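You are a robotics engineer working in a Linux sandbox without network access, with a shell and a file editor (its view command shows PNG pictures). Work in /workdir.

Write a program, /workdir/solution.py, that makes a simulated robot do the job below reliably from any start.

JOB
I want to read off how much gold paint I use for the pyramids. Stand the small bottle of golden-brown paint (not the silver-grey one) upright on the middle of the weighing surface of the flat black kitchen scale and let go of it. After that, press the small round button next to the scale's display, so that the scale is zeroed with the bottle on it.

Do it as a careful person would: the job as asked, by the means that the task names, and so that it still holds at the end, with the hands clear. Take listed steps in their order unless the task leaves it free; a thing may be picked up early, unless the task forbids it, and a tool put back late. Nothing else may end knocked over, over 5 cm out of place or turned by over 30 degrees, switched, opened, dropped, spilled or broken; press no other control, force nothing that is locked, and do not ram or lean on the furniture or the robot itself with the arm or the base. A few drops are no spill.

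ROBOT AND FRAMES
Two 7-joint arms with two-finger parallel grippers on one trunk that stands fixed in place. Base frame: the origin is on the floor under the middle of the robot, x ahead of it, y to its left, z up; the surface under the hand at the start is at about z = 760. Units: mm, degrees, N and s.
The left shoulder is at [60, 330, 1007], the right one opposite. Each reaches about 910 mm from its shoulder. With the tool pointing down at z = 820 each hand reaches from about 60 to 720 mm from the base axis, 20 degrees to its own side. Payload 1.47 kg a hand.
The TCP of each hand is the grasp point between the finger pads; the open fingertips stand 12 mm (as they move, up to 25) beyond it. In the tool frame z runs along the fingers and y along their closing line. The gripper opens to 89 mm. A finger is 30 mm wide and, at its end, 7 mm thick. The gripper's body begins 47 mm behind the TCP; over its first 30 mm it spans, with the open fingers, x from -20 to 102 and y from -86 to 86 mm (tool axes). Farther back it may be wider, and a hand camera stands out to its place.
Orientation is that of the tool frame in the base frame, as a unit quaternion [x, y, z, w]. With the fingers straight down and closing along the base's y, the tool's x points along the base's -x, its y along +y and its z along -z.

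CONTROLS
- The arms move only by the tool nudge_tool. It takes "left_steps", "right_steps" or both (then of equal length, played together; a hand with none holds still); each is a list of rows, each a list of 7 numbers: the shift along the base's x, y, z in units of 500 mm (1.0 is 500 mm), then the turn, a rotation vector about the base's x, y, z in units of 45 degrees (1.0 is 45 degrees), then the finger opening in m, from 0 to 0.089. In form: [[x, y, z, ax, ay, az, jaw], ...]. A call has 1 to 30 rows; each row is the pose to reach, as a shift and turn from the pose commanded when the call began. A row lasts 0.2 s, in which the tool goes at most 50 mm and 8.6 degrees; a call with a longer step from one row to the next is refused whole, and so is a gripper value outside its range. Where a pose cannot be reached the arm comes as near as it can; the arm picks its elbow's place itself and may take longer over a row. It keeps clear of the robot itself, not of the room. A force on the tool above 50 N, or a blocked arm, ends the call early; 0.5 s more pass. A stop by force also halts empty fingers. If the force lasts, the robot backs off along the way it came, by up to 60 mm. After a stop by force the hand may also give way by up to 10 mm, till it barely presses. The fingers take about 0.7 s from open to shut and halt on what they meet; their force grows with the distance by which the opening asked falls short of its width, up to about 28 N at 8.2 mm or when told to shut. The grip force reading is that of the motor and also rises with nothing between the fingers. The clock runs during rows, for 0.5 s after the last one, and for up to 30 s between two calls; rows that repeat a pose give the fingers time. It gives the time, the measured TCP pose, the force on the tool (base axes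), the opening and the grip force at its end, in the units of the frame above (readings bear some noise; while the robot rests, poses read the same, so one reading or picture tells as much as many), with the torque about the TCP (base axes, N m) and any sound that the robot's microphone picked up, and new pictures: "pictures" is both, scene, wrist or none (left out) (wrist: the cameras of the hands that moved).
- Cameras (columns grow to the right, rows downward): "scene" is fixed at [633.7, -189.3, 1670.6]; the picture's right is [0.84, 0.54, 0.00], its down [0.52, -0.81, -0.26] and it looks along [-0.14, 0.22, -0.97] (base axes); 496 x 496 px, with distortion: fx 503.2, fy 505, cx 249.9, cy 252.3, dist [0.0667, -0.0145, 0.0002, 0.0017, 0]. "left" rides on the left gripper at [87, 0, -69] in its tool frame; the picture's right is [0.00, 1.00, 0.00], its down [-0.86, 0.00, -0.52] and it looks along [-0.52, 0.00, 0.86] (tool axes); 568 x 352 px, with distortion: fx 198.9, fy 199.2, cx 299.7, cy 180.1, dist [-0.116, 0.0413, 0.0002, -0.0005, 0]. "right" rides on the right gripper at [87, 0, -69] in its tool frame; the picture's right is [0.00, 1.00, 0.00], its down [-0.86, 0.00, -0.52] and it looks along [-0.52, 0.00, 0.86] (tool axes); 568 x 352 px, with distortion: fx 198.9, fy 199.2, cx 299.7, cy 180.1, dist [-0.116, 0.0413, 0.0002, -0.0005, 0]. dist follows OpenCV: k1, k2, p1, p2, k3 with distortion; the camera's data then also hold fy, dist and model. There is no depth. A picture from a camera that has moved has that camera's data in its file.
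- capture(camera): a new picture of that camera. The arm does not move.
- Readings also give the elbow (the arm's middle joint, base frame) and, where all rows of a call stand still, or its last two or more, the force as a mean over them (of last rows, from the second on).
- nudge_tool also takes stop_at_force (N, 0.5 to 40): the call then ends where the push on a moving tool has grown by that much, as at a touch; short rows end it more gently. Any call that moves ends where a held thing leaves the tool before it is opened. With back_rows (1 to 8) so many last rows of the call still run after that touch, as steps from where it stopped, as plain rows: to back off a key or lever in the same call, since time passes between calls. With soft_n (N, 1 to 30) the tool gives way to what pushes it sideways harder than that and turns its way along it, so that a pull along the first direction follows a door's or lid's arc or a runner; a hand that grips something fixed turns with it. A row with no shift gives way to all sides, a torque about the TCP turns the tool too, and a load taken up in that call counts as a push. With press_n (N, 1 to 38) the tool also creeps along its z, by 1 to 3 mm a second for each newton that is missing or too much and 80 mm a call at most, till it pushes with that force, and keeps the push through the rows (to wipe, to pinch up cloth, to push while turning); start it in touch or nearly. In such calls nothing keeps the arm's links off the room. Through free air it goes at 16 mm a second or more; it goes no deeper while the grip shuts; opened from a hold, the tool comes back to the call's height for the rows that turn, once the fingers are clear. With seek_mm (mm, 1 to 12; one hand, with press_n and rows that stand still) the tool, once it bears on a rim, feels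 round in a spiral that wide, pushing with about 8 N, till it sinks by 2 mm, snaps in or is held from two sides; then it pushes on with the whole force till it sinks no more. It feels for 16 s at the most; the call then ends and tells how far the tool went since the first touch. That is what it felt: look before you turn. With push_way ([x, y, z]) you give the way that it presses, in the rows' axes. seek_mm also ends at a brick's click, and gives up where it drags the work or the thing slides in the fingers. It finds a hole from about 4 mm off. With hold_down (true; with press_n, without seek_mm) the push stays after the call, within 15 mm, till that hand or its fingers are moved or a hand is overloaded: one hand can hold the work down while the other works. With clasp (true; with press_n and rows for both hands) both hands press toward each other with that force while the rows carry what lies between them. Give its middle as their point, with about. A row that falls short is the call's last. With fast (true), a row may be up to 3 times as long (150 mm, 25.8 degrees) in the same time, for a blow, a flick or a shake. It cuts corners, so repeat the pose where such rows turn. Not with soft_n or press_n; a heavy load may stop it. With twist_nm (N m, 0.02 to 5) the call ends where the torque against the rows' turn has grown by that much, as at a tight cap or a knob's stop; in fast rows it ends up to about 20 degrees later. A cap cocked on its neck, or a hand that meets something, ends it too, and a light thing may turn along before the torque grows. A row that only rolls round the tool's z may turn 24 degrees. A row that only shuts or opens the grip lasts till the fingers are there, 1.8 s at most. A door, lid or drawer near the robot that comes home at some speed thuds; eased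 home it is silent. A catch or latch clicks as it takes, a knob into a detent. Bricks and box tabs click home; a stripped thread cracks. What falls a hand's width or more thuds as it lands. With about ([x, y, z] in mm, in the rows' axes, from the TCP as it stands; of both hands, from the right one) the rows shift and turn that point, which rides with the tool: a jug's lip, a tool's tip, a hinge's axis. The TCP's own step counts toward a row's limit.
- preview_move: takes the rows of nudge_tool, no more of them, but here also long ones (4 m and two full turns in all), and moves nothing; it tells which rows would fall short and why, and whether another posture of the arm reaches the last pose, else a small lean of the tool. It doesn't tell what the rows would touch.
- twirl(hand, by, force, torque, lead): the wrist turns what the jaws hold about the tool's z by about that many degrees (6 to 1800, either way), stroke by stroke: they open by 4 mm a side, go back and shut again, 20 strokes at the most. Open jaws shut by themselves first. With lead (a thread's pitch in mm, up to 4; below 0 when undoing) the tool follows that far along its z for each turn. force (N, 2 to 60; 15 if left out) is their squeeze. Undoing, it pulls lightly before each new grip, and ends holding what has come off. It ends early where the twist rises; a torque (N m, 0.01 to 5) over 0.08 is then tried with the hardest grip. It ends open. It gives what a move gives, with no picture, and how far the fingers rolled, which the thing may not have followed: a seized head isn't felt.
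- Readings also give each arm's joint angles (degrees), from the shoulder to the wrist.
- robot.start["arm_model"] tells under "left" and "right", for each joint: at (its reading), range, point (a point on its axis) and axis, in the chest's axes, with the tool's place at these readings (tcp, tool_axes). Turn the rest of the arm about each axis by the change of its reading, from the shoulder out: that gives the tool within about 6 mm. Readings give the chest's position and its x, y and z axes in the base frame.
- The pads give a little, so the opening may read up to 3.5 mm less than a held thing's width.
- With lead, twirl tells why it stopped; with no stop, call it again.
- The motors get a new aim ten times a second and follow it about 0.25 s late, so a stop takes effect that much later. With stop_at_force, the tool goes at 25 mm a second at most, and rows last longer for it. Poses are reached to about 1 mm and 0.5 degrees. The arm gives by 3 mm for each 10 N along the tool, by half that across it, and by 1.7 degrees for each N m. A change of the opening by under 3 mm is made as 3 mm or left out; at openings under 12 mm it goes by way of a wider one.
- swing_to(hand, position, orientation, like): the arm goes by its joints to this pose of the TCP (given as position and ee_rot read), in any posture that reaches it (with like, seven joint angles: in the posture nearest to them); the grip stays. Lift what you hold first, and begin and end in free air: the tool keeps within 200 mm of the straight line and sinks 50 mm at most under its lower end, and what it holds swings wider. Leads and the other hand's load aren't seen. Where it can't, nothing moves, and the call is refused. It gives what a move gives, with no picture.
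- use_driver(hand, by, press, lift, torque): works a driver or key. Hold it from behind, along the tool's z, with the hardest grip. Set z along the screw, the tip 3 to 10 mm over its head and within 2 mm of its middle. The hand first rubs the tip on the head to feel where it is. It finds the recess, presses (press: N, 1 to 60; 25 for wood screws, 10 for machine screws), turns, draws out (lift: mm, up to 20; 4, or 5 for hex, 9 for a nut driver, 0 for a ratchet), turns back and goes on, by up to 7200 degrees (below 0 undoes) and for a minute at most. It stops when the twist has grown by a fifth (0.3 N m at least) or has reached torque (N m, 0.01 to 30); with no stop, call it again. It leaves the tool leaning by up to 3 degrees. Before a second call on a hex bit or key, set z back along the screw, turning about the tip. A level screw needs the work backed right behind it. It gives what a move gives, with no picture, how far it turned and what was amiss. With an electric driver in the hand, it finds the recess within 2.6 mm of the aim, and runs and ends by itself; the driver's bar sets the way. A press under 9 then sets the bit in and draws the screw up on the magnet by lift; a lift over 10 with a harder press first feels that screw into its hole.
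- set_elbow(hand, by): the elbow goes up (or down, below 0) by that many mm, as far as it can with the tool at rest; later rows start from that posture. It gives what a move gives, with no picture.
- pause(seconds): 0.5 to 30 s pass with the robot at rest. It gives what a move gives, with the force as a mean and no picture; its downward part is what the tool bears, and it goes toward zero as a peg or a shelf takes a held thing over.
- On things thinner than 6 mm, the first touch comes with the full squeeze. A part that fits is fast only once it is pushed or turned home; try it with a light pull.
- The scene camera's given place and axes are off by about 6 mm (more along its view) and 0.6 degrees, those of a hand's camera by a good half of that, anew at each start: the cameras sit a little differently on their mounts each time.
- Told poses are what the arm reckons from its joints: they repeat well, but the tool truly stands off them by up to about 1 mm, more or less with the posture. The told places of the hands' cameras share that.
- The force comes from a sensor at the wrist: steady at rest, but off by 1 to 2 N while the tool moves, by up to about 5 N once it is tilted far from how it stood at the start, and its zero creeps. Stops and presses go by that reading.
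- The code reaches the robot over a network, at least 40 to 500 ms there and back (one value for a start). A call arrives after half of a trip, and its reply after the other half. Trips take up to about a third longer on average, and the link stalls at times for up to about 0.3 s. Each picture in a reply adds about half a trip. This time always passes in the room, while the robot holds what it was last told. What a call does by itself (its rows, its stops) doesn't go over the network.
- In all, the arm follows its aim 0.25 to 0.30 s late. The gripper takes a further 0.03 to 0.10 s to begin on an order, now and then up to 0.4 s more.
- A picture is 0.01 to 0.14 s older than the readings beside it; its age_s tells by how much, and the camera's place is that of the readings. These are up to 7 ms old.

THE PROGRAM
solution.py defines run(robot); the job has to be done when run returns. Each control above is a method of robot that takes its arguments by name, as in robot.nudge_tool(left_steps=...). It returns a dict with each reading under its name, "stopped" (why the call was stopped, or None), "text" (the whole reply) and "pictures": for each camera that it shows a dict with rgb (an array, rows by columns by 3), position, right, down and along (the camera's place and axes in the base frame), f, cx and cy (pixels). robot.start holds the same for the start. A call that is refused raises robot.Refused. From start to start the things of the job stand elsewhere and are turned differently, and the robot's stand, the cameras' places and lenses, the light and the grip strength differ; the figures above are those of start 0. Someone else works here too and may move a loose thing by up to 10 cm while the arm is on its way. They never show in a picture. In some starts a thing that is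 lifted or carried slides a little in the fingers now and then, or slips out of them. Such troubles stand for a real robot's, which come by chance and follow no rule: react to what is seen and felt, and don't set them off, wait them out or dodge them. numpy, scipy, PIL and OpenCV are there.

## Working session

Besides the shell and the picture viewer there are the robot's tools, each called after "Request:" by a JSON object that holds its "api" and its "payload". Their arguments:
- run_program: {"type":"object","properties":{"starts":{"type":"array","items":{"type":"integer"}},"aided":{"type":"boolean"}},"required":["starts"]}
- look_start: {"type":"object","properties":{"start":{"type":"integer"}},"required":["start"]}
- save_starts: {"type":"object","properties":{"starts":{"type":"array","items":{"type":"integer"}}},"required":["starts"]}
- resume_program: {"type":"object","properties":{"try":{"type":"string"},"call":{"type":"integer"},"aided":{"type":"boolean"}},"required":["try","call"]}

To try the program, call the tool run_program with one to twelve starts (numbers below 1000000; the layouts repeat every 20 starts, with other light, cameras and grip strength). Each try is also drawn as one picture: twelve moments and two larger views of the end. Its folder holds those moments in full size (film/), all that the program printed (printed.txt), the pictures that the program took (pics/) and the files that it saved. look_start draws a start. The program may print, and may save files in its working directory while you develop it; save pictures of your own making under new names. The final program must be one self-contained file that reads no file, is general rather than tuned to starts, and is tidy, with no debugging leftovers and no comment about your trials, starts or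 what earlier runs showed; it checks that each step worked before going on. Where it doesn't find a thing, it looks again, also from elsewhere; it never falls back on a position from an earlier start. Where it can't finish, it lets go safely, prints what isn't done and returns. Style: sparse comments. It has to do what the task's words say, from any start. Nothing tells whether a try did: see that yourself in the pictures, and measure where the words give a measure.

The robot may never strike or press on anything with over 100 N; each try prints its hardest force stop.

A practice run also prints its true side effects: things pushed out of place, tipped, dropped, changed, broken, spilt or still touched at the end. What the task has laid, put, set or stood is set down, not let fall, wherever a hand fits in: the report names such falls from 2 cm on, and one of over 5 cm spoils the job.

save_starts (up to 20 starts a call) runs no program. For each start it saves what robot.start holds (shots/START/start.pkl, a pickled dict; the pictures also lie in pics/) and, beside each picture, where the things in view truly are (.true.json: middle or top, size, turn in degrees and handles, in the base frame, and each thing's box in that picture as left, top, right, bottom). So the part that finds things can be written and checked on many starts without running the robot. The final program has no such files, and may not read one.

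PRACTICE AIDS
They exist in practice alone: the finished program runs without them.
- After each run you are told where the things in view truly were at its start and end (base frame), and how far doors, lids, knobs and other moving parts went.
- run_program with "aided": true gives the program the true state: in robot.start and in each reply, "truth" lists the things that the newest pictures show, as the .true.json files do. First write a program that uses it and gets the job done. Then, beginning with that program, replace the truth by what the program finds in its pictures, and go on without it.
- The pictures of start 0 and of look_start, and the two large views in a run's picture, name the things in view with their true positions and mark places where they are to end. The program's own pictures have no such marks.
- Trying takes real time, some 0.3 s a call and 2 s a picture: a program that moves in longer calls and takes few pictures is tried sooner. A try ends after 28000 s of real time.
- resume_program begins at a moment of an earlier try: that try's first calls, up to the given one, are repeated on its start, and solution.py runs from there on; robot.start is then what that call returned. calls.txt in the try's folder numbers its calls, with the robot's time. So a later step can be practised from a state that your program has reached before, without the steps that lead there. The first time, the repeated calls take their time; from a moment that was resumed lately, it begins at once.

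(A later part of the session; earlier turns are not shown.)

View /workdir/dev/sheet.png

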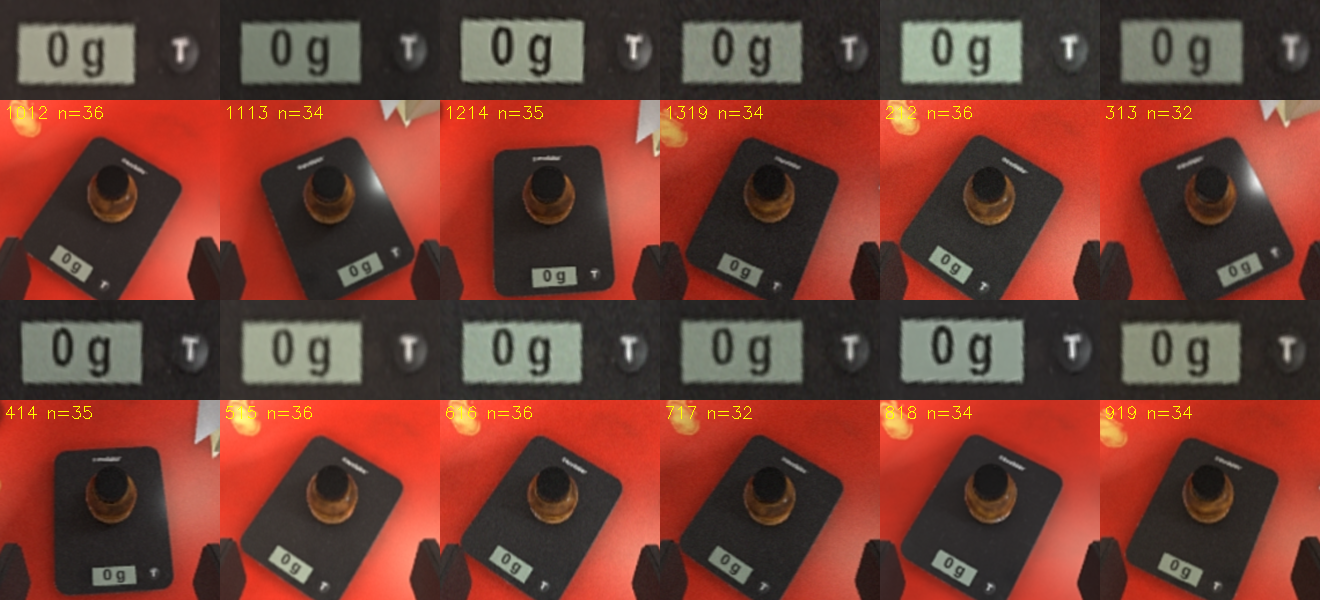

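Request:
{"api": "run_program", "payload": {"starts": [20480,31337,45002,57123,68746,70005,83218,99907,123454,250009,500016,777771]}}

```text
start 20480: the program ran to its end; ended at 63 s after 36 calls; force stops 0; side effects: none; picture: runs/012_start20480/film.png
truly, at the start (base frame, mm): gold paint bottle middle [777.0, 8.0, 807.0], turned -121.0 degrees; kitchen scale pan top [578.0, 0.0, 778.0], turned -90.0 degrees; kitchen scale tare button middle [474.0, -55.0, 779.0], slid to -0.0 (shut 0.0, open 2.0); kitchen scale middle [560.0, 0.0, 769.0], turned -90.0 degrees; gold paint cap middle [777.0, 8.0, 849.0], turned -121.0 degrees; dish of silver paint middle [760.0, 230.0, 774.0], turned -90.0 degrees; folded gold pyramid middle [724.0, -292.0, 792.0], its own corners [[847.0, -300.0, 767.0], [847.0, -291.0, 767.0], [661.0, -182.0, 762.0], [655.0, -398.0, 762.0]], 73% lying open; wide flat brush middle [701.0, 330.0, 767.0], turned 2.0 degrees; medium flat brush middle [706.0, 389.0, 766.0], turned -2.0 degrees
truly, at the end (base frame, mm): gold paint bottle middle [580.0, 0.0, 825.0], turned -132.0 degrees; kitchen scale tare button middle [474.0, -55.0, 779.0], slid to -0.0 (shut 0.0, open 2.0); gold paint cap middle [580.0, 0.0, 867.0], turned -132.0 degrees; kitchen scale middle [560.0, 0.0, 769.0], turned -90.0 degrees; wide flat brush middle [701.0, 330.0, 767.0], turned 2.0 degrees; medium flat brush middle [706.0, 389.0, 766.0], turned -2.0 degrees; dish of silver paint middle [760.0, 230.0, 774.0], turned -90.0 degrees; narrow flat brush middle [696.0, 443.0, 766.0], turned 4.0 degrees; folded gold pyramid middle [724.0, -292.0, 792.0], its own corners [[847.0, -300.0, 767.0], [847.0, -291.0, 767.0], [661.0, -182.0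, 762.0], [655.0, -398.0, 762.0]], 73% lying open; top silver blank middle [777.0, -289.0, 764.0], its own corners [[676.0, -151.0, 764.0], [622.0, -360.0, 761.0], [834.0, -414.0, 767.0], [892.0, -209.0, 766.0]], 100% lying open; dish of gold paint middle [860.0, 230.0, 774.0], turned -90.0 degrees; gold pyramid blank middle [785.0, -299.0, 763.0], its own corners [[650.0, -179.0, 762.0], [652.0, -392.0, 762.0], [863.0, -415.0, 764.0], [884.0, -201.0, 765.0]], 100% lying open; gold pyramid blank middle [784.0, -303.0, 761.0], its own corners [[654.0, -182.0, 761.0], [646.0, -402.0, 761.0], [865.0, -420.0, 762.0], [884.0, -199.0, 762.0]], 100% lying open
truly, parts that move: kitchen scale tare button slides from 0 (shut) to 2 (open) mm: -0 at the start, -0 to 1.5 on the way, -0 at the end

start 31337: the program ran to its end; ended at 58 s after 32 calls; force stops 0; side effects: none; picture: runs/012_start31337/film.png
truly, at the start (base frame, mm): gold paint bottle middle [876.0, -5.0, 807.0], turned 17.0 degrees; kitchen scale pan top [578.0, 0.0, 778.0], turned -90.0 degrees; kitchen scale tare button middle [474.0, -55.0, 779.0], slid to -0.0 (shut 0.0, open 2.0); kitchen scale middle [560.0, 0.0, 769.0], turned -90.0 degrees; folded gold pyramid middle [724.0, -292.0, 792.0], its own corners [[847.0, -300.0, 767.0], [847.0, -291.0, 767.0], [661.0, -182.0, 762.0], [655.0, -398.0, 762.0]], 73% lying open; dish of silver paint middle [760.0, 230.0, 774.0], turned -90.0 degrees; wide flat brush middle [701.0, 330.0, 767.0], turned 2.0 degrees
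truly, at the end (base frame, mm): gold paint bottle middle [581.0, 2.0, 825.0], turned 27.0 degrees; kitchen scale pan top [578.0, 0.0, 778.0], turned -90.0 degrees; kitchen scale tare button middle [474.0, -55.0, 779.0], slid to -0.0 (shut 0.0, open 2.0); gold paint cap middle [581.0, 2.0, 867.0], turned 27.0 degrees; kitchen scale middle [560.0, 0.0, 769.0], turned -90.0 degrees; wide flat brush middle [701.0, 330.0, 767.0], turned 2.0 degrees; medium flat brush middle [706.0, 389.0, 766.0], turned -2.0 degrees; dish of silver paint middle [760.0, 230.0, 774.0], turned -90.0 degrees; narrow flat brush middle [696.0, 443.0, 766.0], turned 4.0 degrees; folded gold pyramid middle [724.0, -292.0, 792.0], its own corners [[847.0, -300.0, 767.0], [847.0, -291.0, 767.0], [661.0, -182.0, 762.0], [655.0, -398.0, 762.0]], 73% lying open; top silver blank middle [777.0, -289.0, 764.0], its own corners [[676.0, -151.0, 764.0], [622.0, -360.0, 761.0], [834.0, -414.0, 767.0], [892.0, -209.0, 766.0]], 100% lying open; dish of gold paint middle [860.0, 230.0, 774.0], turned -90.0 degrees; gold pyramid blank middle [785.0, -299.0, 763.0], its own corners [[650.0, -179.0, 762.0], [652.0, -392.0, 762.0], [863.0, -415.0, 764.0], [884.0, -201.0, 765.0]], 100% lying open; gold pyramid blank middle [784.0, -303.0, 761.0], its own corners [[654.0, -182.0, 761.0], [646.0, -402.0, 761.0], [865.0, -420.0, 762.0], [884.0, -199.0, 762.0]], 100% lying open; silver pyramid blank middle [785.0, -306.0, 761.0], its own corners [[653.0, -184.0, 760.0], [649.0, -406.0, 760.0], [862.0, -422.0, 762.0], [889.0, -204.0, 761.0]], 100% lying open; silver pyramid blank middle [787.0, -303.0, 762.0], its own corners [[658.0, -182.0, 761.0], [642.0, -395.0, 762.0], [869.0, -418.0, 764.0], [891.0, -207.0, 764.0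]], 100% lying open
truly, parts that move: kitchen scale tare button slides from 0 (shut) to 2 (open) mm: -0 at the start, -0 to 1.5 on the way, -0 at the end

start 45002: the program ran to its end; ended at 80 s after 35 calls; force stops 0; side effects: none; picture: runs/012_start45002/film.png
truly, at the start (base frame, mm): gold paint bottle middle [943.0, 293.0, 807.0], turned -143.0 degrees; kitchen scale pan top [578.0, 300.0, 778.0], turned -90.0 degrees; kitchen scale tare button middle [474.0, 245.0, 779.0], slid to -0.0 (shut 0.0, open 2.0); kitchen scale middle [560.0, 300.0, 769.0], turned -90.0 degrees; folded gold pyramid middle [724.0, 8.0, 792.0], its own corners [[847.0, 0.0, 767.0], [847.0, 9.0, 767.0], [661.0, 118.0, 762.0], [655.0, -98.0, 762.0]], 73% lying open; top silver blank middle [778.0, 11.0, 764.0], its own corners [[676.0, 149.0, 764.0], [622.0, -60.0, 761.0], [835.0, -114.0, 767.0], [892.0, 91.0, 766.0]], 100% lying open; gold pyramid blank middle [785.0, 1.0, 763.0], its own corners [[650.0, 121.0, 762.0], [652.0, -92.0, 762.0], [863.0, -115.0, 764.0], [884.0, 99.0, 765.0]], 100% lying open; gold pyramid blank middle [784.0, -3.0, 761.0], its own corners [[654.0, 118.0, 761.0], [646.0, -102.0, 761.0], [865.0, -120.0, 762.0], [884.0, 101.0, 762.0]], 100% lying open; silver pyramid blank middle [785.0, -6.0, 761.0], its own corners [[653.0, 116.0, 760.0], [649.0, -106.0, 760.0], [862.0, -122.0, 762.0], [889.0, 96.0, 761.0]], 100% lying open; silver pyramid blank middle [787.0, -3.0, 762.0], its own corners [[658.0, 118.0, 761.0], [642.0, -95.0, 762.0], [869.0, -118.0, 764.0], [891.0, 93.0, 764.0]], 100% lying open; silver pyramid blank middle [788.0, -5.0, 762.0], its own corners [[656.0, 116.0, 761.0], [648.0, -99.0, 761.0], [868.0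, -120.0, 763.0], [892.0, 93.0, 763.0]], 100% lying open
truly, at the end (base frame, mm): gold paint bottle middle [583.0, 302.0, 825.0], turned -144.0 degrees; kitchen scale pan top [578.0, 300.0, 778.0], turned -90.0 degrees; kitchen scale tare button middle [474.0, 245.0, 779.0], slid to -0.0 (shut 0.0, open 2.0); gold paint cap middle [583.0, 302.0, 867.0], turned -144.0 degrees; kitchen scale middle [560.0, 300.0, 769.0], turned -90.0 degrees; folded gold pyramid middle [724.0, 8.0, 792.0], its own corners [[847.0, 0.0, 767.0], [847.0, 9.0, 767.0], [661.0, 118.0, 762.0], [655.0, -98.0, 762.0]], 73% lying open; top silver blank middle [778.0, 11.0, 764.0], its own corners [[676.0, 149.0, 764.0], [622.0, -60.0, 761.0], [835.0, -114.0, 767.0], [892.0, 91.0, 766.0]], 100% lying open; gold pyramid blank middle [785.0, 1.0, 763.0], its own corners [[650.0, 121.0, 762.0], [652.0, -92.0, 762.0], [863.0, -115.0, 764.0], [884.0, 99.0, 765.0]], 100% lying open; gold pyramid blank middle [784.0, -3.0, 761.0], its own corners [[654.0, 118.0, 761.0], [646.0, -102.0, 761.0], [865.0, -120.0, 762.0], [884.0, 101.0, 762.0]], 100% lying open; silver pyramid blank middle [785.0, -6.0, 761.0], its own corners [[653.0, 116.0, 760.0], [649.0, -106.0, 760.0], [862.0, -122.0, 762.0], [889.0, 96.0, 761.0]], 100% lying open; silver pyramid blank middle [787.0, -3.0, 762.0], its own corners [[658.0, 118.0, 761.0], [642.0, -95.0, 762.0], [869.0, -118.0, 764.0], [891.0, 93.0, 764.0]], 100% lying open; silver pyramid blank middle [788.0, -5.0, 762.0], its own corners [[656.0, 116.0, 761.0], [648.0, -99.0, 761.0], [868.0, -120.0, 763.0], [892.0, 93.0, 763.0]], 100% lying open; dish of silver paint middle [760.0, 530.0, 774.0], turned -90.0 degrees
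truly, parts that move: kitchen scale tare button slides from 0 (shut) to 2 (open) mm: -0 at the start, -0 to 1.6 on the way, -0 at the end

start 57123: the program ran to its end; ended at 71 s after 35 calls; force stops 0; side effects: none; picture: runs/012_start57123/film.png
truly, at the start (base frame, mm): gold paint bottle middle [873.0, 49.0, 807.0], turned 67.0 degrees; kitchen scale pan top [578.0, 0.0, 778.0], turned -90.0 degrees; kitchen scale tare button middle [474.0, -55.0, 779.0], slid to -0.0 (shut 0.0, open 2.0); kitchen scale middle [560.0, 0.0, 769.0], turned -90.0 degrees; folded gold pyramid middle [724.0, -292.0, 792.0], its own corners [[847.0, -300.0, 767.0], [847.0, -291.0, 767.0], [661.0, -182.0, 762.0], [655.0, -398.0, 762.0]], 73% lying open; top silver blank middle [777.0, -289.0, 764.0], its own corners [[676.0, -151.0, 764.0], [622.0, -360.0, 761.0], [834.0, -414.0, 767.0], [892.0, -209.0, 766.0]], 100% lying open; dish of silver paint middle [760.0, 230.0, 774.0], turned -90.0 degrees; gold pyramid blank middle [785.0, -299.0, 763.0], its own corners [[650.0, -179.0, 762.0], [652.0, -392.0, 762.0], [863.0, -415.0, 764.0], [884.0, -201.0, 765.0]], 100% lying open; gold pyramid blank middle [784.0, -303.0, 761.0], its own corners [[654.0, -182.0, 761.0], [646.0, -402.0, 761.0], [865.0, -420.0, 762.0], [884.0, -199.0, 762.0]], 100% lying open; wide flat brush middle [701.0, 330.0, 767.0], turned 2.0 degrees; silver pyramid blank middle [785.0, -306.0, 761.0], its own corners [[653.0, -184.0, 760.0], [649.0, -406.0, 760.0], [862.0, -422.0, 762.0], [889.0, -204.0, 761.0]], 100% lying open; silver pyramid blank middle [787.0, -303.0, 762.0], its own corners [[658.0, -182.0, 761.0], [642.0, -395.0, 762.0], [869.0, -418.0, 764.0], [891.0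, -207.0, 764.0]], 100% lying open; silver pyramid blank middle [788.0, -305.0, 762.0], its own corners [[656.0, -184.0, 761.0], [648.0, -399.0, 761.0], [868.0, -420.0, 763.0], [892.0, -207.0, 763.0]], 100% lying open
truly, at the end (base frame, mm): gold paint bottle middle [581.0, -2.0, 825.0], turned 54.0 degrees; kitchen scale tare button middle [474.0, -55.0, 779.0], slid to -0.0 (shut 0.0, open 2.0); gold paint cap middle [581.0, -2.0, 867.0], turned 54.0 degrees; kitchen scale middle [560.0, 0.0, 769.0], turned -90.0 degrees; wide flat brush middle [701.0, 330.0, 767.0], turned 2.0 degrees; medium flat brush middle [706.0, 389.0, 766.0], turned -2.0 degrees; dish of silver paint middle [760.0, 230.0, 774.0], turned -90.0 degrees; narrow flat brush middle [696.0, 443.0, 766.0], turned 4.0 degrees; folded gold pyramid middle [724.0, -292.0, 792.0], its own corners [[847.0, -300.0, 767.0], [847.0, -291.0, 767.0], [661.0, -182.0, 762.0], [655.0, -398.0, 762.0]], 73% lying open; top silver blank middle [777.0, -289.0, 764.0], its own corners [[676.0, -151.0, 764.0], [622.0, -360.0, 761.0], [834.0, -414.0, 767.0], [892.0, -209.0, 766.0]], 100% lying open; dish of gold paint middle [860.0, 230.0, 774.0], turned -90.0 degrees; gold pyramid blank middle [785.0, -299.0, 763.0], its own corners [[650.0, -179.0, 762.0], [652.0, -392.0, 762.0], [863.0, -415.0, 764.0], [884.0, -201.0, 765.0]], 100% lying open; gold pyramid blank middle [784.0, -303.0, 761.0], its own corners [[654.0, -182.0, 761.0], [646.0, -402.0, 761.0], [865.0, -420.0, 762.0], [884.0, -199.0, 762.0]], 100% lying open
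truly, parts that move: kitchen scale tare button slides from 0 (shut) to 2 (open) mm: -0 at the start, -0 to 1.5 on the way, -0 at the end

start 68746: the program ran to its end; ended at 66 s after 34 calls; force stops 0; side effects: none; picture: runs/012_start68746/film.png
truly, at the start (base frame, mm): gold paint bottle middle [874.0, 109.0, 807.0], turned 107.0 degrees; kitchen scale pan top [578.0, 0.0, 778.0], turned -90.0 degrees; kitchen scale tare button middle [474.0, -55.0, 779.0], slid to -0.0 (shut 0.0, open 2.0); kitchen scale middle [560.0, 0.0, 769.0], turned -90.0 degrees; folded gold pyramid middle [724.0, -292.0, 792.0], its own corners [[847.0, -300.0, 767.0], [847.0, -291.0, 767.0], [661.0, -182.0, 762.0], [655.0, -398.0, 762.0]], 73% lying open; dish of silver paint middle [760.0, 230.0, 774.0], turned -90.0 degrees; wide flat brush middle [701.0, 330.0, 767.0], turned 2.0 degrees; top silver blank middle [777.0, -289.0, 764.0], its own corners [[676.0, -151.0, 764.0], [622.0, -360.0, 761.0], [834.0, -414.0, 767.0], [892.0, -209.0, 766.0]], 100% lying open; gold pyramid blank middle [785.0, -299.0, 763.0], its own corners [[650.0, -179.0, 762.0], [652.0, -392.0, 762.0], [863.0, -415.0, 764.0], [884.0, -201.0, 765.0]], 100% lying open
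truly, at the end (base frame, mm): gold paint bottle middle [579.0, -1.0, 825.0], turned 90.0 degrees; kitchen scale tare button middle [474.0, -55.0, 779.0], slid to -0.0 (shut 0.0, open 2.0); gold paint cap middle [579.0, -1.0, 867.0], turned 90.0 degrees; kitchen scale middle [560.0, 0.0, 769.0], turned -90.0 degrees; wide flat brush middle [701.0, 330.0, 767.0], turned 2.0 degrees; medium flat brush middle [706.0, 389.0, 766.0], turned -2.0 degrees; dish of silver paint middle [760.0, 230.0, 774.0], turned -90.0 degrees; narrow flat brush middle [696.0, 443.0, 766.0], turned 4.0 degrees; folded gold pyramid middle [724.0, -292.0, 792.0], its own corners [[847.0, -300.0, 767.0], [847.0, -291.0, 767.0], [661.0, -182.0, 762.0], [655.0, -398.0, 762.0]], 73% lying open; top silver blank middle [777.0, -289.0, 764.0], its own corners [[676.0, -151.0, 764.0], [622.0, -360.0, 761.0], [834.0, -414.0, 767.0], [892.0, -209.0, 766.0]], 100% lying open; dish of gold paint middle [860.0, 230.0, 774.0], turned -90.0 degrees; gold pyramid blank middle [785.0, -299.0, 763.0], its own corners [[650.0, -179.0, 762.0], [652.0, -392.0, 762.0], [863.0, -415.0, 764.0], [884.0, -201.0, 765.0]], 100% lying open; gold pyramid blank middle [784.0, -303.0, 761.0], its own corners [[654.0, -182.0, 761.0], [646.0, -402.0, 761.0], [865.0, -420.0, 762.0], [884.0, -199.0, 762.0]], 100% lying open
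truly, parts that move: kitchen scale tare button slides from 0 (shut) to 2 (open) mm: -0 at the start, -0 to 1.5 on the way, -0 at the end

start 70005: the program ran to its end; ended at 84 s after 36 calls; force stops 0; side effects: none; picture: runs/012_start70005/film.png
truly, at the start (base frame, mm): gold paint bottle middle [899.0, 81.0, 807.0], turned -50.0 degrees; kitchen scale pan top [578.0, 0.0, 778.0], turned -90.0 degrees; kitchen scale tare button middle [474.0, -55.0, 779.0], slid to -0.0 (shut 0.0, open 2.0); kitchen scale middle [560.0, 0.0, 769.0], turned -90.0 degrees; folded gold pyramid middle [724.0, -292.0, 792.0], its own corners [[847.0, -300.0, 767.0], [847.0, -291.0, 767.0], [661.0, -182.0, 762.0], [655.0, -398.0, 762.0]], 73% lying open; wide flat brush middle [701.0, 330.0, 767.0], turned 2.0 degrees
truly, at the end (base frame, mm): gold paint bottle middle [582.0, -1.0, 825.0], turned -66.0 degrees; kitchen scale tare button middle [474.0, -55.0, 779.0], slid to -0.0 (shut 0.0, open 2.0); gold paint cap middle [582.0, -1.0, 867.0], turned -66.0 degrees; kitchen scale middle [560.0, 0.0, 769.0], turned -90.0 degrees; wide flat brush middle [701.0, 330.0, 767.0], turned 2.0 degrees; medium flat brush middle [706.0, 389.0, 766.0], turned -2.0 degrees; dish of silver paint middle [760.0, 230.0, 774.0], turned -90.0 degrees; narrow flat brush middle [696.0, 443.0, 766.0], turned 4.0 degrees; folded gold pyramid middle [724.0, -292.0, 792.0], its own corners [[847.0, -300.0, 767.0], [847.0, -291.0, 767.0], [661.0, -182.0, 762.0], [655.0, -398.0, 762.0]], 73% lying open; top silver blank middle [777.0, -289.0, 764.0], its own corners [[676.0, -151.0, 764.0], [622.0, -360.0, 761.0], [834.0, -414.0, 767.0], [892.0, -209.0, 766.0]],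 100% lying open; dish of gold paint middle [860.0, 230.0, 774.0], turned -90.0 degrees; gold pyramid blank middle [785.0, -299.0, 763.0], its own corners [[650.0, -179.0, 762.0], [652.0, -392.0, 762.0], [863.0, -415.0, 764.0], [884.0, -201.0, 765.0]], 100% lying open; gold pyramid blank middle [784.0, -303.0, 761.0], its own corners [[654.0, -182.0, 761.0], [646.0, -402.0, 761.0], [865.0, -420.0, 762.0], [884.0, -199.0, 762.0]], 100% lying open
truly, parts that move: kitchen scale tare button slides from 0 (shut) to 2 (open) mm: -0 at the start, -0 to 1.6 on the way, -0 at the end

start 83218: the program ran to its end; ended at 61 s after 34 calls; force stops 0; side effects: none; picture: runs/012_start83218/film.png
truly, at the start (base frame, mm): gold paint bottle middle [794.0, -83.0, 807.0], turned 177.0 degrees; kitchen scale pan top [578.0, -50.0, 778.0], turned -90.0 degrees; kitchen scale tare button middle [474.0, -105.0, 779.0], slid to -0.0 (shut 0.0, open 2.0); kitchen scale middle [560.0, -50.0, 769.0], turned -90.0 degrees; dish of silver paint middle [760.0, 180.0, 774.0], turned -90.0 degrees; gold paint cap middle [794.0, -83.0, 849.0], turned 177.0 degrees; wide flat brush middle [701.0, 280.0, 767.0], turned 2.0 degrees; folded gold pyramid middle [724.0, -342.0, 792.0], its own corners [[847.0, -350.0, 767.0], [847.0, -341.0, 767.0], [661.0, -232.0, 762.0], [655.0, -448.0, 762.0]], 73% lying open; medium flat brush middle [706.0, 339.0, 766.0], turned -2.0 degrees
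truly, at the end (base frame, mm): gold paint bottle middle [579.0, -47.0, 825.0], turned -173.0 degrees; kitchen scale pan top [578.0, -50.0, 778.0], turned -90.0 degrees; kitchen scale tare button middle [474.0, -105.0, 779.0], slid to -0.0 (shut 0.0, open 2.0); gold paint cap middle [579.0, -47.0, 867.0], turned -173.0 degrees; kitchen scale middle [560.0, -50.0, 769.0], turned -90.0 degrees; wide flat brush middle [701.0, 280.0, 767.0], turned 2.0 degrees; medium flat brush middle [706.0, 339.0, 766.0], turned -2.0 degrees; dish of silver paint middle [760.0, 180.0, 774.0], turned -90.0 degrees; narrow flat brush middle [696.0, 393.0, 766.0], turned 4.0 degrees; folded gold pyramid middle [724.0, -342.0, 792.0], its own corners [[847.0, -350.0, 767.0], [847.0, -341.0, 767.0], [661.0, -232.0, 762.0], [655.0, -448.0, 762.0]], 73% lying open; dish of gold paint middle [860.0, 180.0, 774.0], turned -90.0 degrees; top silver blank middle [777.0, -339.0, 764.0], its own corners [[676.0, -201.0, 764.0], [622.0, -410.0, 761.0], [834.0, -464.0, 767.0], [892.0, -259.0, 766.0]], 100% lying open
truly, parts that move: kitchen scale tare button slides from 0 (shut) to 2 (open) mm: -0 at the start, -0 to 1.5 on the way, -0 at the end

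start 99907: the program ran to its end; ended at 72 s after 34 calls; force stops 0; side effects: none; picture: runs/012_start99907/film.png
truly, at the start (base frame, mm): gold paint bottle middle [862.0, 133.0, 807.0], turned -103.0 degrees; kitchen scale pan top [578.0, 0.0, 778.0], turned -90.0 degrees; kitchen scale tare button middle [474.0, -55.0, 779.0], slid to -0.0 (shut 0.0, open 2.0); folded gold pyramid middle [724.0, -292.0, 792.0], its own corners [[847.0, -300.0, 767.0], [847.0, -291.0, 767.0], [661.0, -182.0, 762.0], [655.0, -398.0, 762.0]], 73% lying open; kitchen scale middle [560.0, 0.0, 769.0], turned -90.0 degrees; top silver blank middle [777.0, -289.0, 764.0], its own corners [[676.0, -151.0, 764.0], [622.0, -360.0, 761.0], [834.0, -414.0, 767.0], [892.0, -209.0, 766.0]], 100% lying open; gold pyramid blank middle [785.0, -299.0, 763.0], its own corners [[650.0, -179.0, 762.0], [652.0, -392.0, 762.0], [863.0, -415.0, 764.0], [884.0, -201.0, 765.0]], 100% lying open; gold pyramid blank middle [784.0, -303.0, 761.0], its own corners [[654.0, -182.0, 761.0], [646.0, -402.0, 761.0], [865.0, -420.0, 762.0], [884.0, -199.0, 762.0]], 100% lying open; silver pyramid blank middle [785.0, -306.0, 761.0], its own corners [[653.0, -184.0, 760.0], [649.0, -406.0, 760.0], [862.0, -422.0, 762.0], [889.0, -204.0, 761.0]], 100% lying open; silver pyramid blank middle [787.0, -303.0, 762.0], its own corners [[658.0, -182.0, 761.0], [642.0, -395.0, 762.0], [869.0, -418.0, 764.0], [891.0, -207.0, 764.0]], 100% lying open; silver pyramid blank middle [788.0, -305.0, 762.0], its own corners [[656.0, -184.0, 761.0], [648.0, -399.0, 761.0], [868.0, -420.0, 763.0], [892.0, -207.0, 763.0]], 100% lying open; wide flat brush middle [701.0, 330.0, 767.0], turned 2.0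 degrees; dish of silver paint middle [760.0, 230.0, 774.0], turned -90.0 degrees; medium flat brush middle [706.0, 389.0, 766.0], turned -2.0 degrees; narrow flat brush middle [696.0, 443.0, 766.0], turned 4.0 degrees
truly, at the end (base frame, mm): gold paint bottle middle [579.0, -1.0, 825.0], turned -122.0 degrees; kitchen scale tare button middle [474.0, -55.0, 779.0], slid to -0.0 (shut 0.0, open 2.0); gold paint cap middle [579.0, -1.0, 867.0], turned -122.0 degrees; kitchen scale middle [560.0, 0.0, 769.0], turned -90.0 degrees; wide flat brush middle [701.0, 330.0, 767.0], turned 2.0 degrees; medium flat brush middle [706.0, 389.0, 766.0], turned -2.0 degrees; dish of silver paint middle [760.0, 230.0, 774.0], turned -90.0 degrees; narrow flat brush middle [696.0, 443.0, 766.0], turned 4.0 degrees; folded gold pyramid middle [724.0, -292.0, 792.0], its own corners [[847.0, -300.0, 767.0], [847.0, -291.0, 767.0], [661.0, -182.0, 762.0], [655.0, -398.0, 762.0]], 73% lying open; top silver blank middle [777.0, -289.0, 764.0], its own corners [[676.0, -151.0, 764.0], [622.0, -360.0, 761.0], [834.0, -414.0, 767.0], [892.0, -209.0, 766.0]], 100% lying open; dish of gold paint middle [860.0, 230.0, 774.0], turned -90.0 degrees; gold pyramid blank middle [785.0, -299.0, 763.0], its own corners [[650.0, -179.0, 762.0], [652.0, -392.0, 762.0], [863.0, -415.0, 764.0], [884.0, -201.0, 765.0]], 100% lying open; gold pyramid blank middle [784.0, -303.0, 761.0], its own corners [[654.0, -182.0, 761.0], [646.0, -402.0, 761.0], [865.0, -420.0, 762.0], [884.0, -199.0, 762.0]], 100% lying open; silver pyramid blank middle [785.0, -306.0, 761.0], its own corners [[653.0, -184.0, 760.0], [649.0, -406.0, 760.0], [862.0, -422.0, 762.0], [889.0, -204.0, 761.0]], 100% lying open; silver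 pyramid blank middle [787.0, -303.0, 762.0], its own corners [[658.0, -182.0, 761.0], [642.0, -395.0, 762.0], [869.0, -418.0, 764.0], [891.0, -207.0, 764.0]], 100% lying open
truly, parts that move: kitchen scale tare button slides from 0 (shut) to 2 (open) mm: -0 at the start, -0 to 1.5 on the way, -0 at the end

start 123454: the program ran to its end; ended at 65 s after 33 calls; force stops 0; side effects: none; picture: runs/012_start123454/film.png
truly, at the start (base frame, mm): gold paint bottle middle [944.0, 320.0, 807.0], turned -1.0 degrees; kitchen scale pan top [578.0, 300.0, 778.0], turned -90.0 degrees; kitchen scale tare button middle [474.0, 245.0, 779.0], slid to -0.0 (shut 0.0, open 2.0); folded gold pyramid middle [724.0, 8.0, 792.0], its own corners [[847.0, 0.0, 767.0], [847.0, 9.0, 767.0], [661.0, 118.0, 762.0], [655.0, -98.0, 762.0]], 73% lying open; kitchen scale middle [560.0, 300.0, 769.0], turned -90.0 degrees; top silver blank middle [778.0, 11.0, 764.0], its own corners [[676.0, 149.0, 764.0], [622.0, -60.0, 761.0], [835.0, -113.0, 767.0], [892.0, 91.0, 766.0]], 100% lying open; gold pyramid blank middle [785.0, 1.0, 763.0], its own corners [[650.0, 121.0, 762.0], [652.0, -92.0, 762.0], [863.0, -115.0, 764.0], [884.0, 99.0, 765.0]], 100% lying open; gold pyramid blank middle [784.0, -3.0, 761.0], its own corners [[654.0, 118.0, 761.0], [646.0, -102.0, 761.0], [865.0, -119.0, 762.0], [884.0, 101.0, 762.0]], 100% lying open; silver pyramid blank middle [785.0, -6.0, 761.0], its own corners [[653.0, 116.0, 760.0], [649.0, -105.0, 760.0], [862.0, -122.0, 762.0], [889.0, 96.0, 761.0]], 100% lying open; silver pyramid blank middle [787.0, -3.0, 762.0], its own corners [[658.0, 118.0, 761.0], [642.0, -95.0, 762.0], [869.0, -118.0, 764.0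], [891.0, 93.0, 764.0]], 100% lying open; silver pyramid blank middle [788.0, -5.0, 762.0], its own corners [[656.0, 116.0, 761.0], [648.0, -99.0, 761.0], [868.0, -120.0, 763.0], [892.0, 93.0, 763.0]], 100% lying open
truly, at the end (base frame, mm): gold paint bottle middle [579.0, 303.0, 825.0], turned -3.0 degrees; kitchen scale pan top [578.0, 300.0, 778.0], turned -90.0 degrees; kitchen scale tare button middle [474.0, 245.0, 779.0], slid to -0.0 (shut 0.0, open 2.0); gold paint cap middle [579.0, 303.0, 867.0], turned -3.0 degrees; kitchen scale middle [560.0, 300.0, 769.0], turned -90.0 degrees; folded gold pyramid middle [724.0, 8.0, 792.0], its own corners [[847.0, 0.0, 767.0], [847.0, 9.0, 767.0], [661.0, 118.0, 762.0], [655.0, -98.0, 762.0]], 73% lying open; top silver blank middle [778.0, 11.0, 764.0], its own corners [[676.0, 149.0, 764.0], [622.0, -60.0, 761.0], [835.0, -113.0, 767.0], [892.0, 91.0, 766.0]], 100% lying open; gold pyramid blank middle [785.0, 1.0, 763.0], its own corners [[650.0, 121.0, 762.0], [652.0, -92.0, 762.0], [863.0, -115.0, 764.0], [884.0, 99.0, 765.0]], 100% lying open; gold pyramid blank middle [784.0, -3.0, 761.0], its own corners [[654.0, 118.0, 761.0], [646.0, -102.0, 761.0], [865.0, -119.0, 762.0], [884.0, 101.0, 762.0]], 100% lying open; silver pyramid blank middle [785.0, -6.0, 761.0], its own corners [[653.0, 116.0, 760.0], [649.0, -105.0, 760.0], [862.0, -122.0, 762.0], [889.0, 96.0, 761.0]], 100% lying open; silver pyramid blank middle [787.0, -3.0, 762.0], its own corners [[658.0, 118.0, 761.0], [642.0, -95.0, 762.0], [869.0, -118.0, 764.0], [891.0, 93.0, 764.0]], 100% lying open; silver pyramid blank middle [788.0, -5.0, 762.0], its own corners [[656.0, 116.0, 761.0], [648.0, -99.0, 761.0], [868.0, -120.0, 763.0], [892.0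, 93.0, 763.0]], 100% lying open; dish of silver paint middle [760.0, 530.0, 774.0], turned -90.0 degrees
truly, parts that move: kitchen scale tare button slides from 0 (shut) to 2 (open) mm: -0 at the start, -0 to 1.6 on the way, -0 at the end

start 250009: the program ran to its end; ended at 72 s after 34 calls; force stops 0; side effects: none; picture: runs/012_start250009/film.png
truly, at the start (base frame, mm): gold paint bottle middle [818.0, 21.0, 807.0], turned 82.0 degrees; kitchen scale pan top [628.0, 0.0, 778.0], turned -90.0 degrees; kitchen scale tare button middle [524.0, -55.0, 779.0], slid to -0.0 (shut 0.0, open 2.0); kitchen scale middle [610.0, 0.0, 769.0], turned -90.0 degrees; wide flat brush middle [751.0, 330.0, 767.0], turned 2.0 degrees; dish of silver paint middle [810.0, 230.0, 774.0], turned -90.0 degrees; medium flat brush middle [756.0, 389.0, 766.0], turned -2.0 degrees; gold paint cap middle [818.0, 21.0, 849.0], turned 82.0 degrees; narrow flat brush middle [746.0, 443.0, 766.0], turned 4.0 degrees; folded gold pyramid middle [774.0, -292.0, 792.0], its own corners [[897.0, -300.0, 767.0], [897.0, -291.0, 767.0], [711.0, -182.0, 762.0], [705.0, -398.0, 762.0]], 73% lying open
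truly, at the end (base frame, mm): gold paint bottle middle [631.0, 0.0, 825.0], turned 75.0 degrees; kitchen scale tare button middle [524.0, -55.0, 779.0], slid to -0.0 (shut 0.0, open 2.0); gold paint cap middle [631.0, 0.0, 867.0], turned 75.0 degrees; kitchen scale middle [610.0, 0.0, 769.0], turned -90.0 degrees; wide flat brush middle [751.0, 330.0, 767.0], turned 2.0 degrees; medium flat brush middle [756.0, 389.0, 766.0], turned -2.0 degrees; dish of silver paint middle [810.0, 230.0, 774.0], turned -90.0 degrees; narrow flat brush middle [746.0, 443.0, 766.0], turned 4.0 degrees; folded gold pyramid middle [774.0, -292.0, 792.0], its own corners [[897.0, -300.0, 767.0], [897.0, -291.0, 767.0], [711.0, -182.0, 762.0], [705.0, -398.0, 762.0]], 73% lying open; dish of gold paint middle [910.0, 230.0, 774.0], turned -90.0 degrees; top silver blank middle [827.0, -289.0, 764.0], its own corners [[726.0, -151.0, 764.0], [672.0, -360.0, 761.0], [884.0, -414.0, 767.0], [942.0, -209.0, 766.0]], 100% lying open
truly, parts that move: kitchen scale tare button slides from 0 (shut) to 2 (open) mm: -0 at the start, -0 to 1.4 on the way, -0 at the end

start 500016: the program ran to its end; ended at 63 s after 36 calls; force stops 0; side effects: none; picture: runs/012_start500016/film.png
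truly, at the start (base frame, mm): gold paint bottle middle [737.0, 103.0, 807.0], turned 121.0 degrees; kitchen scale pan top [578.0, 0.0, 778.0], turned -90.0 degrees; kitchen scale tare button middle [474.0, -55.0, 779.0], slid to -0.0 (shut 0.0, open 2.0); kitchen scale middle [560.0, 0.0, 769.0], turned -90.0 degrees; folded gold pyramid middle [724.0, -292.0, 792.0], its own corners [[847.0, -300.0, 767.0], [847.0, -291.0, 767.0], [661.0, -182.0, 762.0], [655.0, -398.0, 762.0]], 73% lying open; gold paint cap middle [737.0, 103.0, 849.0], turned 121.0 degrees; top silver blank middle [777.0, -289.0, 764.0], its own corners [[676.0, -151.0, 764.0], [622.0, -360.0, 761.0], [834.0, -414.0, 767.0], [892.0, -209.0, 766.0]], 100% lying open; gold pyramid blank middle [785.0, -299.0, 763.0], its own corners [[650.0, -179.0, 762.0], [652.0, -392.0, 762.0], [863.0, -415.0, 764.0], [884.0, -201.0, 765.0]], 100% lying open; silver pyramid blank middle [787.0, -303.0, 762.0], its own corners [[658.0, -182.0, 761.0], [642.0, -395.0, 762.0], [869.0, -418.0, 764.0], [891.0, -207.0, 764.0]], 100% lying open
truly, at the end (base frame, mm): gold paint bottle middle [580.0, -1.0, 825.0], turned 106.0 degrees; kitchen scale tare button middle [474.0, -55.0, 779.0], slid to -0.0 (shut 0.0, open 2.0); gold paint cap middle [580.0, -1.0, 867.0], turned 106.0 degrees; kitchen scale middle [560.0, 0.0, 769.0], turned -90.0 degrees; wide flat brush middle [701.0, 330.0, 767.0], turned 2.0 degrees; medium flat brush middle [706.0, 389.0, 766.0], turned -2.0 degrees; dish of silver paint middle [760.0, 230.0, 774.0], turned -90.0 degrees; narrow flat brush middle [696.0, 443.0, 766.0], turned 4.0 degrees; folded gold pyramid middle [724.0, -292.0, 792.0], its own corners [[847.0, -300.0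, 767.0], [847.0, -291.0, 767.0], [661.0, -182.0, 762.0], [655.0, -398.0, 762.0]], 73% lying open; top silver blank middle [777.0, -289.0, 764.0], its own corners [[676.0, -151.0, 764.0], [622.0, -360.0, 761.0], [834.0, -414.0, 767.0], [892.0, -209.0, 766.0]], 100% lying open; dish of gold paint middle [860.0, 230.0, 774.0], turned -90.0 degrees; gold pyramid blank middle [785.0, -299.0, 763.0], its own corners [[650.0, -179.0, 762.0], [652.0, -392.0, 762.0], [863.0, -415.0, 764.0], [884.0, -201.0, 765.0]], 100% lying open
truly, parts that move: kitchen scale tare button slides from 0 (shut) to 2 (open) mm: -0 at the start, -0 to 1.5 on the way, -0 at the end

start 777771: the program ran to its end; ended at 79 s after 36 calls; force stops 0; side effects: none; picture: runs/012_start777771/film.png
truly, at the start (base frame, mm): gold paint bottle middle [802.0, 123.0, 807.0], turned 103.0 degrees; kitchen scale pan top [578.0, 0.0, 778.0], turned -90.0 degrees; kitchen scale tare button middle [474.0, -55.0, 779.0], slid to -0.0 (shut 0.0, open 2.0); folded gold pyramid middle [724.0, -292.0, 792.0], its own corners [[847.0, -300.0, 767.0], [847.0, -291.0, 767.0], [661.0, -182.0, 762.0], [655.0, -398.0, 762.0]], 73% lying open; kitchen scale middle [560.0, 0.0, 769.0], turned -90.0 degrees; top silver blank middle [777.0, -289.0, 764.0], its own corners [[676.0, -151.0, 764.0], [622.0, -360.0, 761.0], [834.0, -414.0, 767.0], [892.0, -209.0, 766.0]], 100% lying open; gold pyramid blank middle [785.0, -299.0, 763.0], its own corners [[650.0, -179.0, 762.0], [652.0, -392.0, 762.0], [863.0, -415.0, 764.0], [884.0, -201.0, 765.0]], 100% lying open; gold pyramid blank middle [784.0, -303.0, 761.0], its own corners [[654.0, -182.0, 761.0], [646.0, -402.0, 761.0], [865.0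, -420.0, 762.0], [884.0, -199.0, 762.0]], 100% lying open; silver pyramid blank middle [785.0, -306.0, 761.0], its own corners [[653.0, -184.0, 760.0], [649.0, -406.0, 760.0], [862.0, -422.0, 762.0], [889.0, -204.0, 761.0]], 100% lying open; silver pyramid blank middle [787.0, -303.0, 762.0], its own corners [[658.0, -182.0, 761.0], [642.0, -395.0, 762.0], [869.0, -418.0, 764.0], [891.0, -207.0, 764.0]], 100% lying open; silver pyramid blank middle [788.0, -305.0, 762.0], its own corners [[656.0, -184.0, 761.0], [648.0, -399.0, 761.0], [868.0, -420.0, 763.0], [892.0, -207.0, 763.0]], 100% lying open; wide flat brush middle [701.0, 330.0, 767.0], turned 2.0 degrees
truly, at the end (base frame, mm): gold paint bottle middle [580.0, -2.0, 825.0], turned 86.0 degrees; kitchen scale tare button middle [474.0, -55.0, 779.0], slid to -0.0 (shut 0.0, open 2.0); gold paint cap middle [580.0, -2.0, 867.0], turned 86.0 degrees; kitchen scale middle [560.0, 0.0, 769.0], turned -90.0 degrees; wide flat brush middle [701.0, 330.0, 767.0], turned 2.0 degrees; medium flat brush middle [706.0, 389.0, 766.0], turned -2.0 degrees; dish of silver paint middle [760.0, 230.0, 774.0], turned -90.0 degrees; narrow flat brush middle [696.0, 443.0, 766.0], turned 4.0 degrees; folded gold pyramid middle [724.0, -292.0, 792.0], its own corners [[847.0, -300.0, 767.0], [847.0, -291.0, 767.0], [661.0, -182.0, 762.0], [655.0, -398.0, 762.0]], 73% lying open; top silver blank middle [777.0, -289.0, 764.0], its own corners [[676.0, -151.0, 764.0], [622.0, -360.0, 761.0], [834.0, -414.0, 767.0], [892.0, -209.0, 766.0]], 100% lying open; dish of gold paint middle [860.0, 230.0, 774.0], turned -90.0 degrees; gold pyramid blank middle [785.0, -299.0, 763.0], its own corners [[650.0, -179.0, 762.0], [652.0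, -392.0, 762.0], [863.0, -415.0, 764.0], [884.0, -201.0, 765.0]], 100% lying open; gold pyramid blank middle [784.0, -303.0, 761.0], its own corners [[654.0, -182.0, 761.0], [646.0, -402.0, 761.0], [865.0, -420.0, 762.0], [884.0, -199.0, 762.0]], 100% lying open; silver pyramid blank middle [785.0, -306.0, 761.0], its own corners [[653.0, -184.0, 760.0], [649.0, -406.0, 760.0], [862.0, -422.0, 762.0], [889.0, -204.0, 761.0]], 100% lying open; silver pyramid blank middle [787.0, -303.0, 762.0], its own corners [[658.0, -182.0, 761.0], [642.0, -395.0, 762.0], [869.0, -418.0, 764.0], [891.0, -207.0, 764.0]], 100% lying open
truly, parts that move: kitchen scale tare button slides from 0 (shut) to 2 (open) mm: -0 at the start, -0 to 1.6 on the way, -0 at the end
```

```bash
cd /workdir && python3 dev/endsheet.py 'runs/012_*'; cat runs/012_*/printed.txt | wc -c; for d in runs/012_*; do echo -n "$(grep -c nudge_tool $d/calls.txt)/$(grep -c capture $d/calls.txt) "; cmp -s $d/solution.py solution.py || echo DIFF $d; done; echo; cmp solution.py dev/final.py && wc -l solution.py
```

```text
0
16/11 16/10 16/10 16/10 16/11 16/10 16/10 16/10 16/10 16/10 16/10 16/10 
599 solution.py
```

View /workdir/dev/sheet.png

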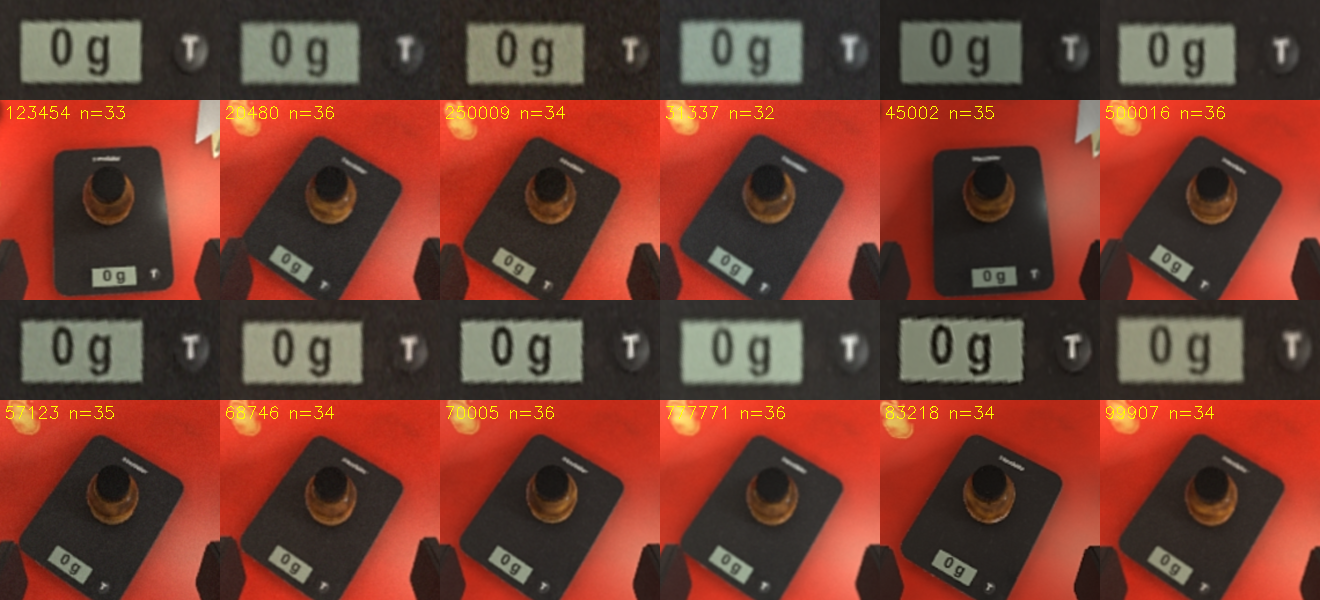

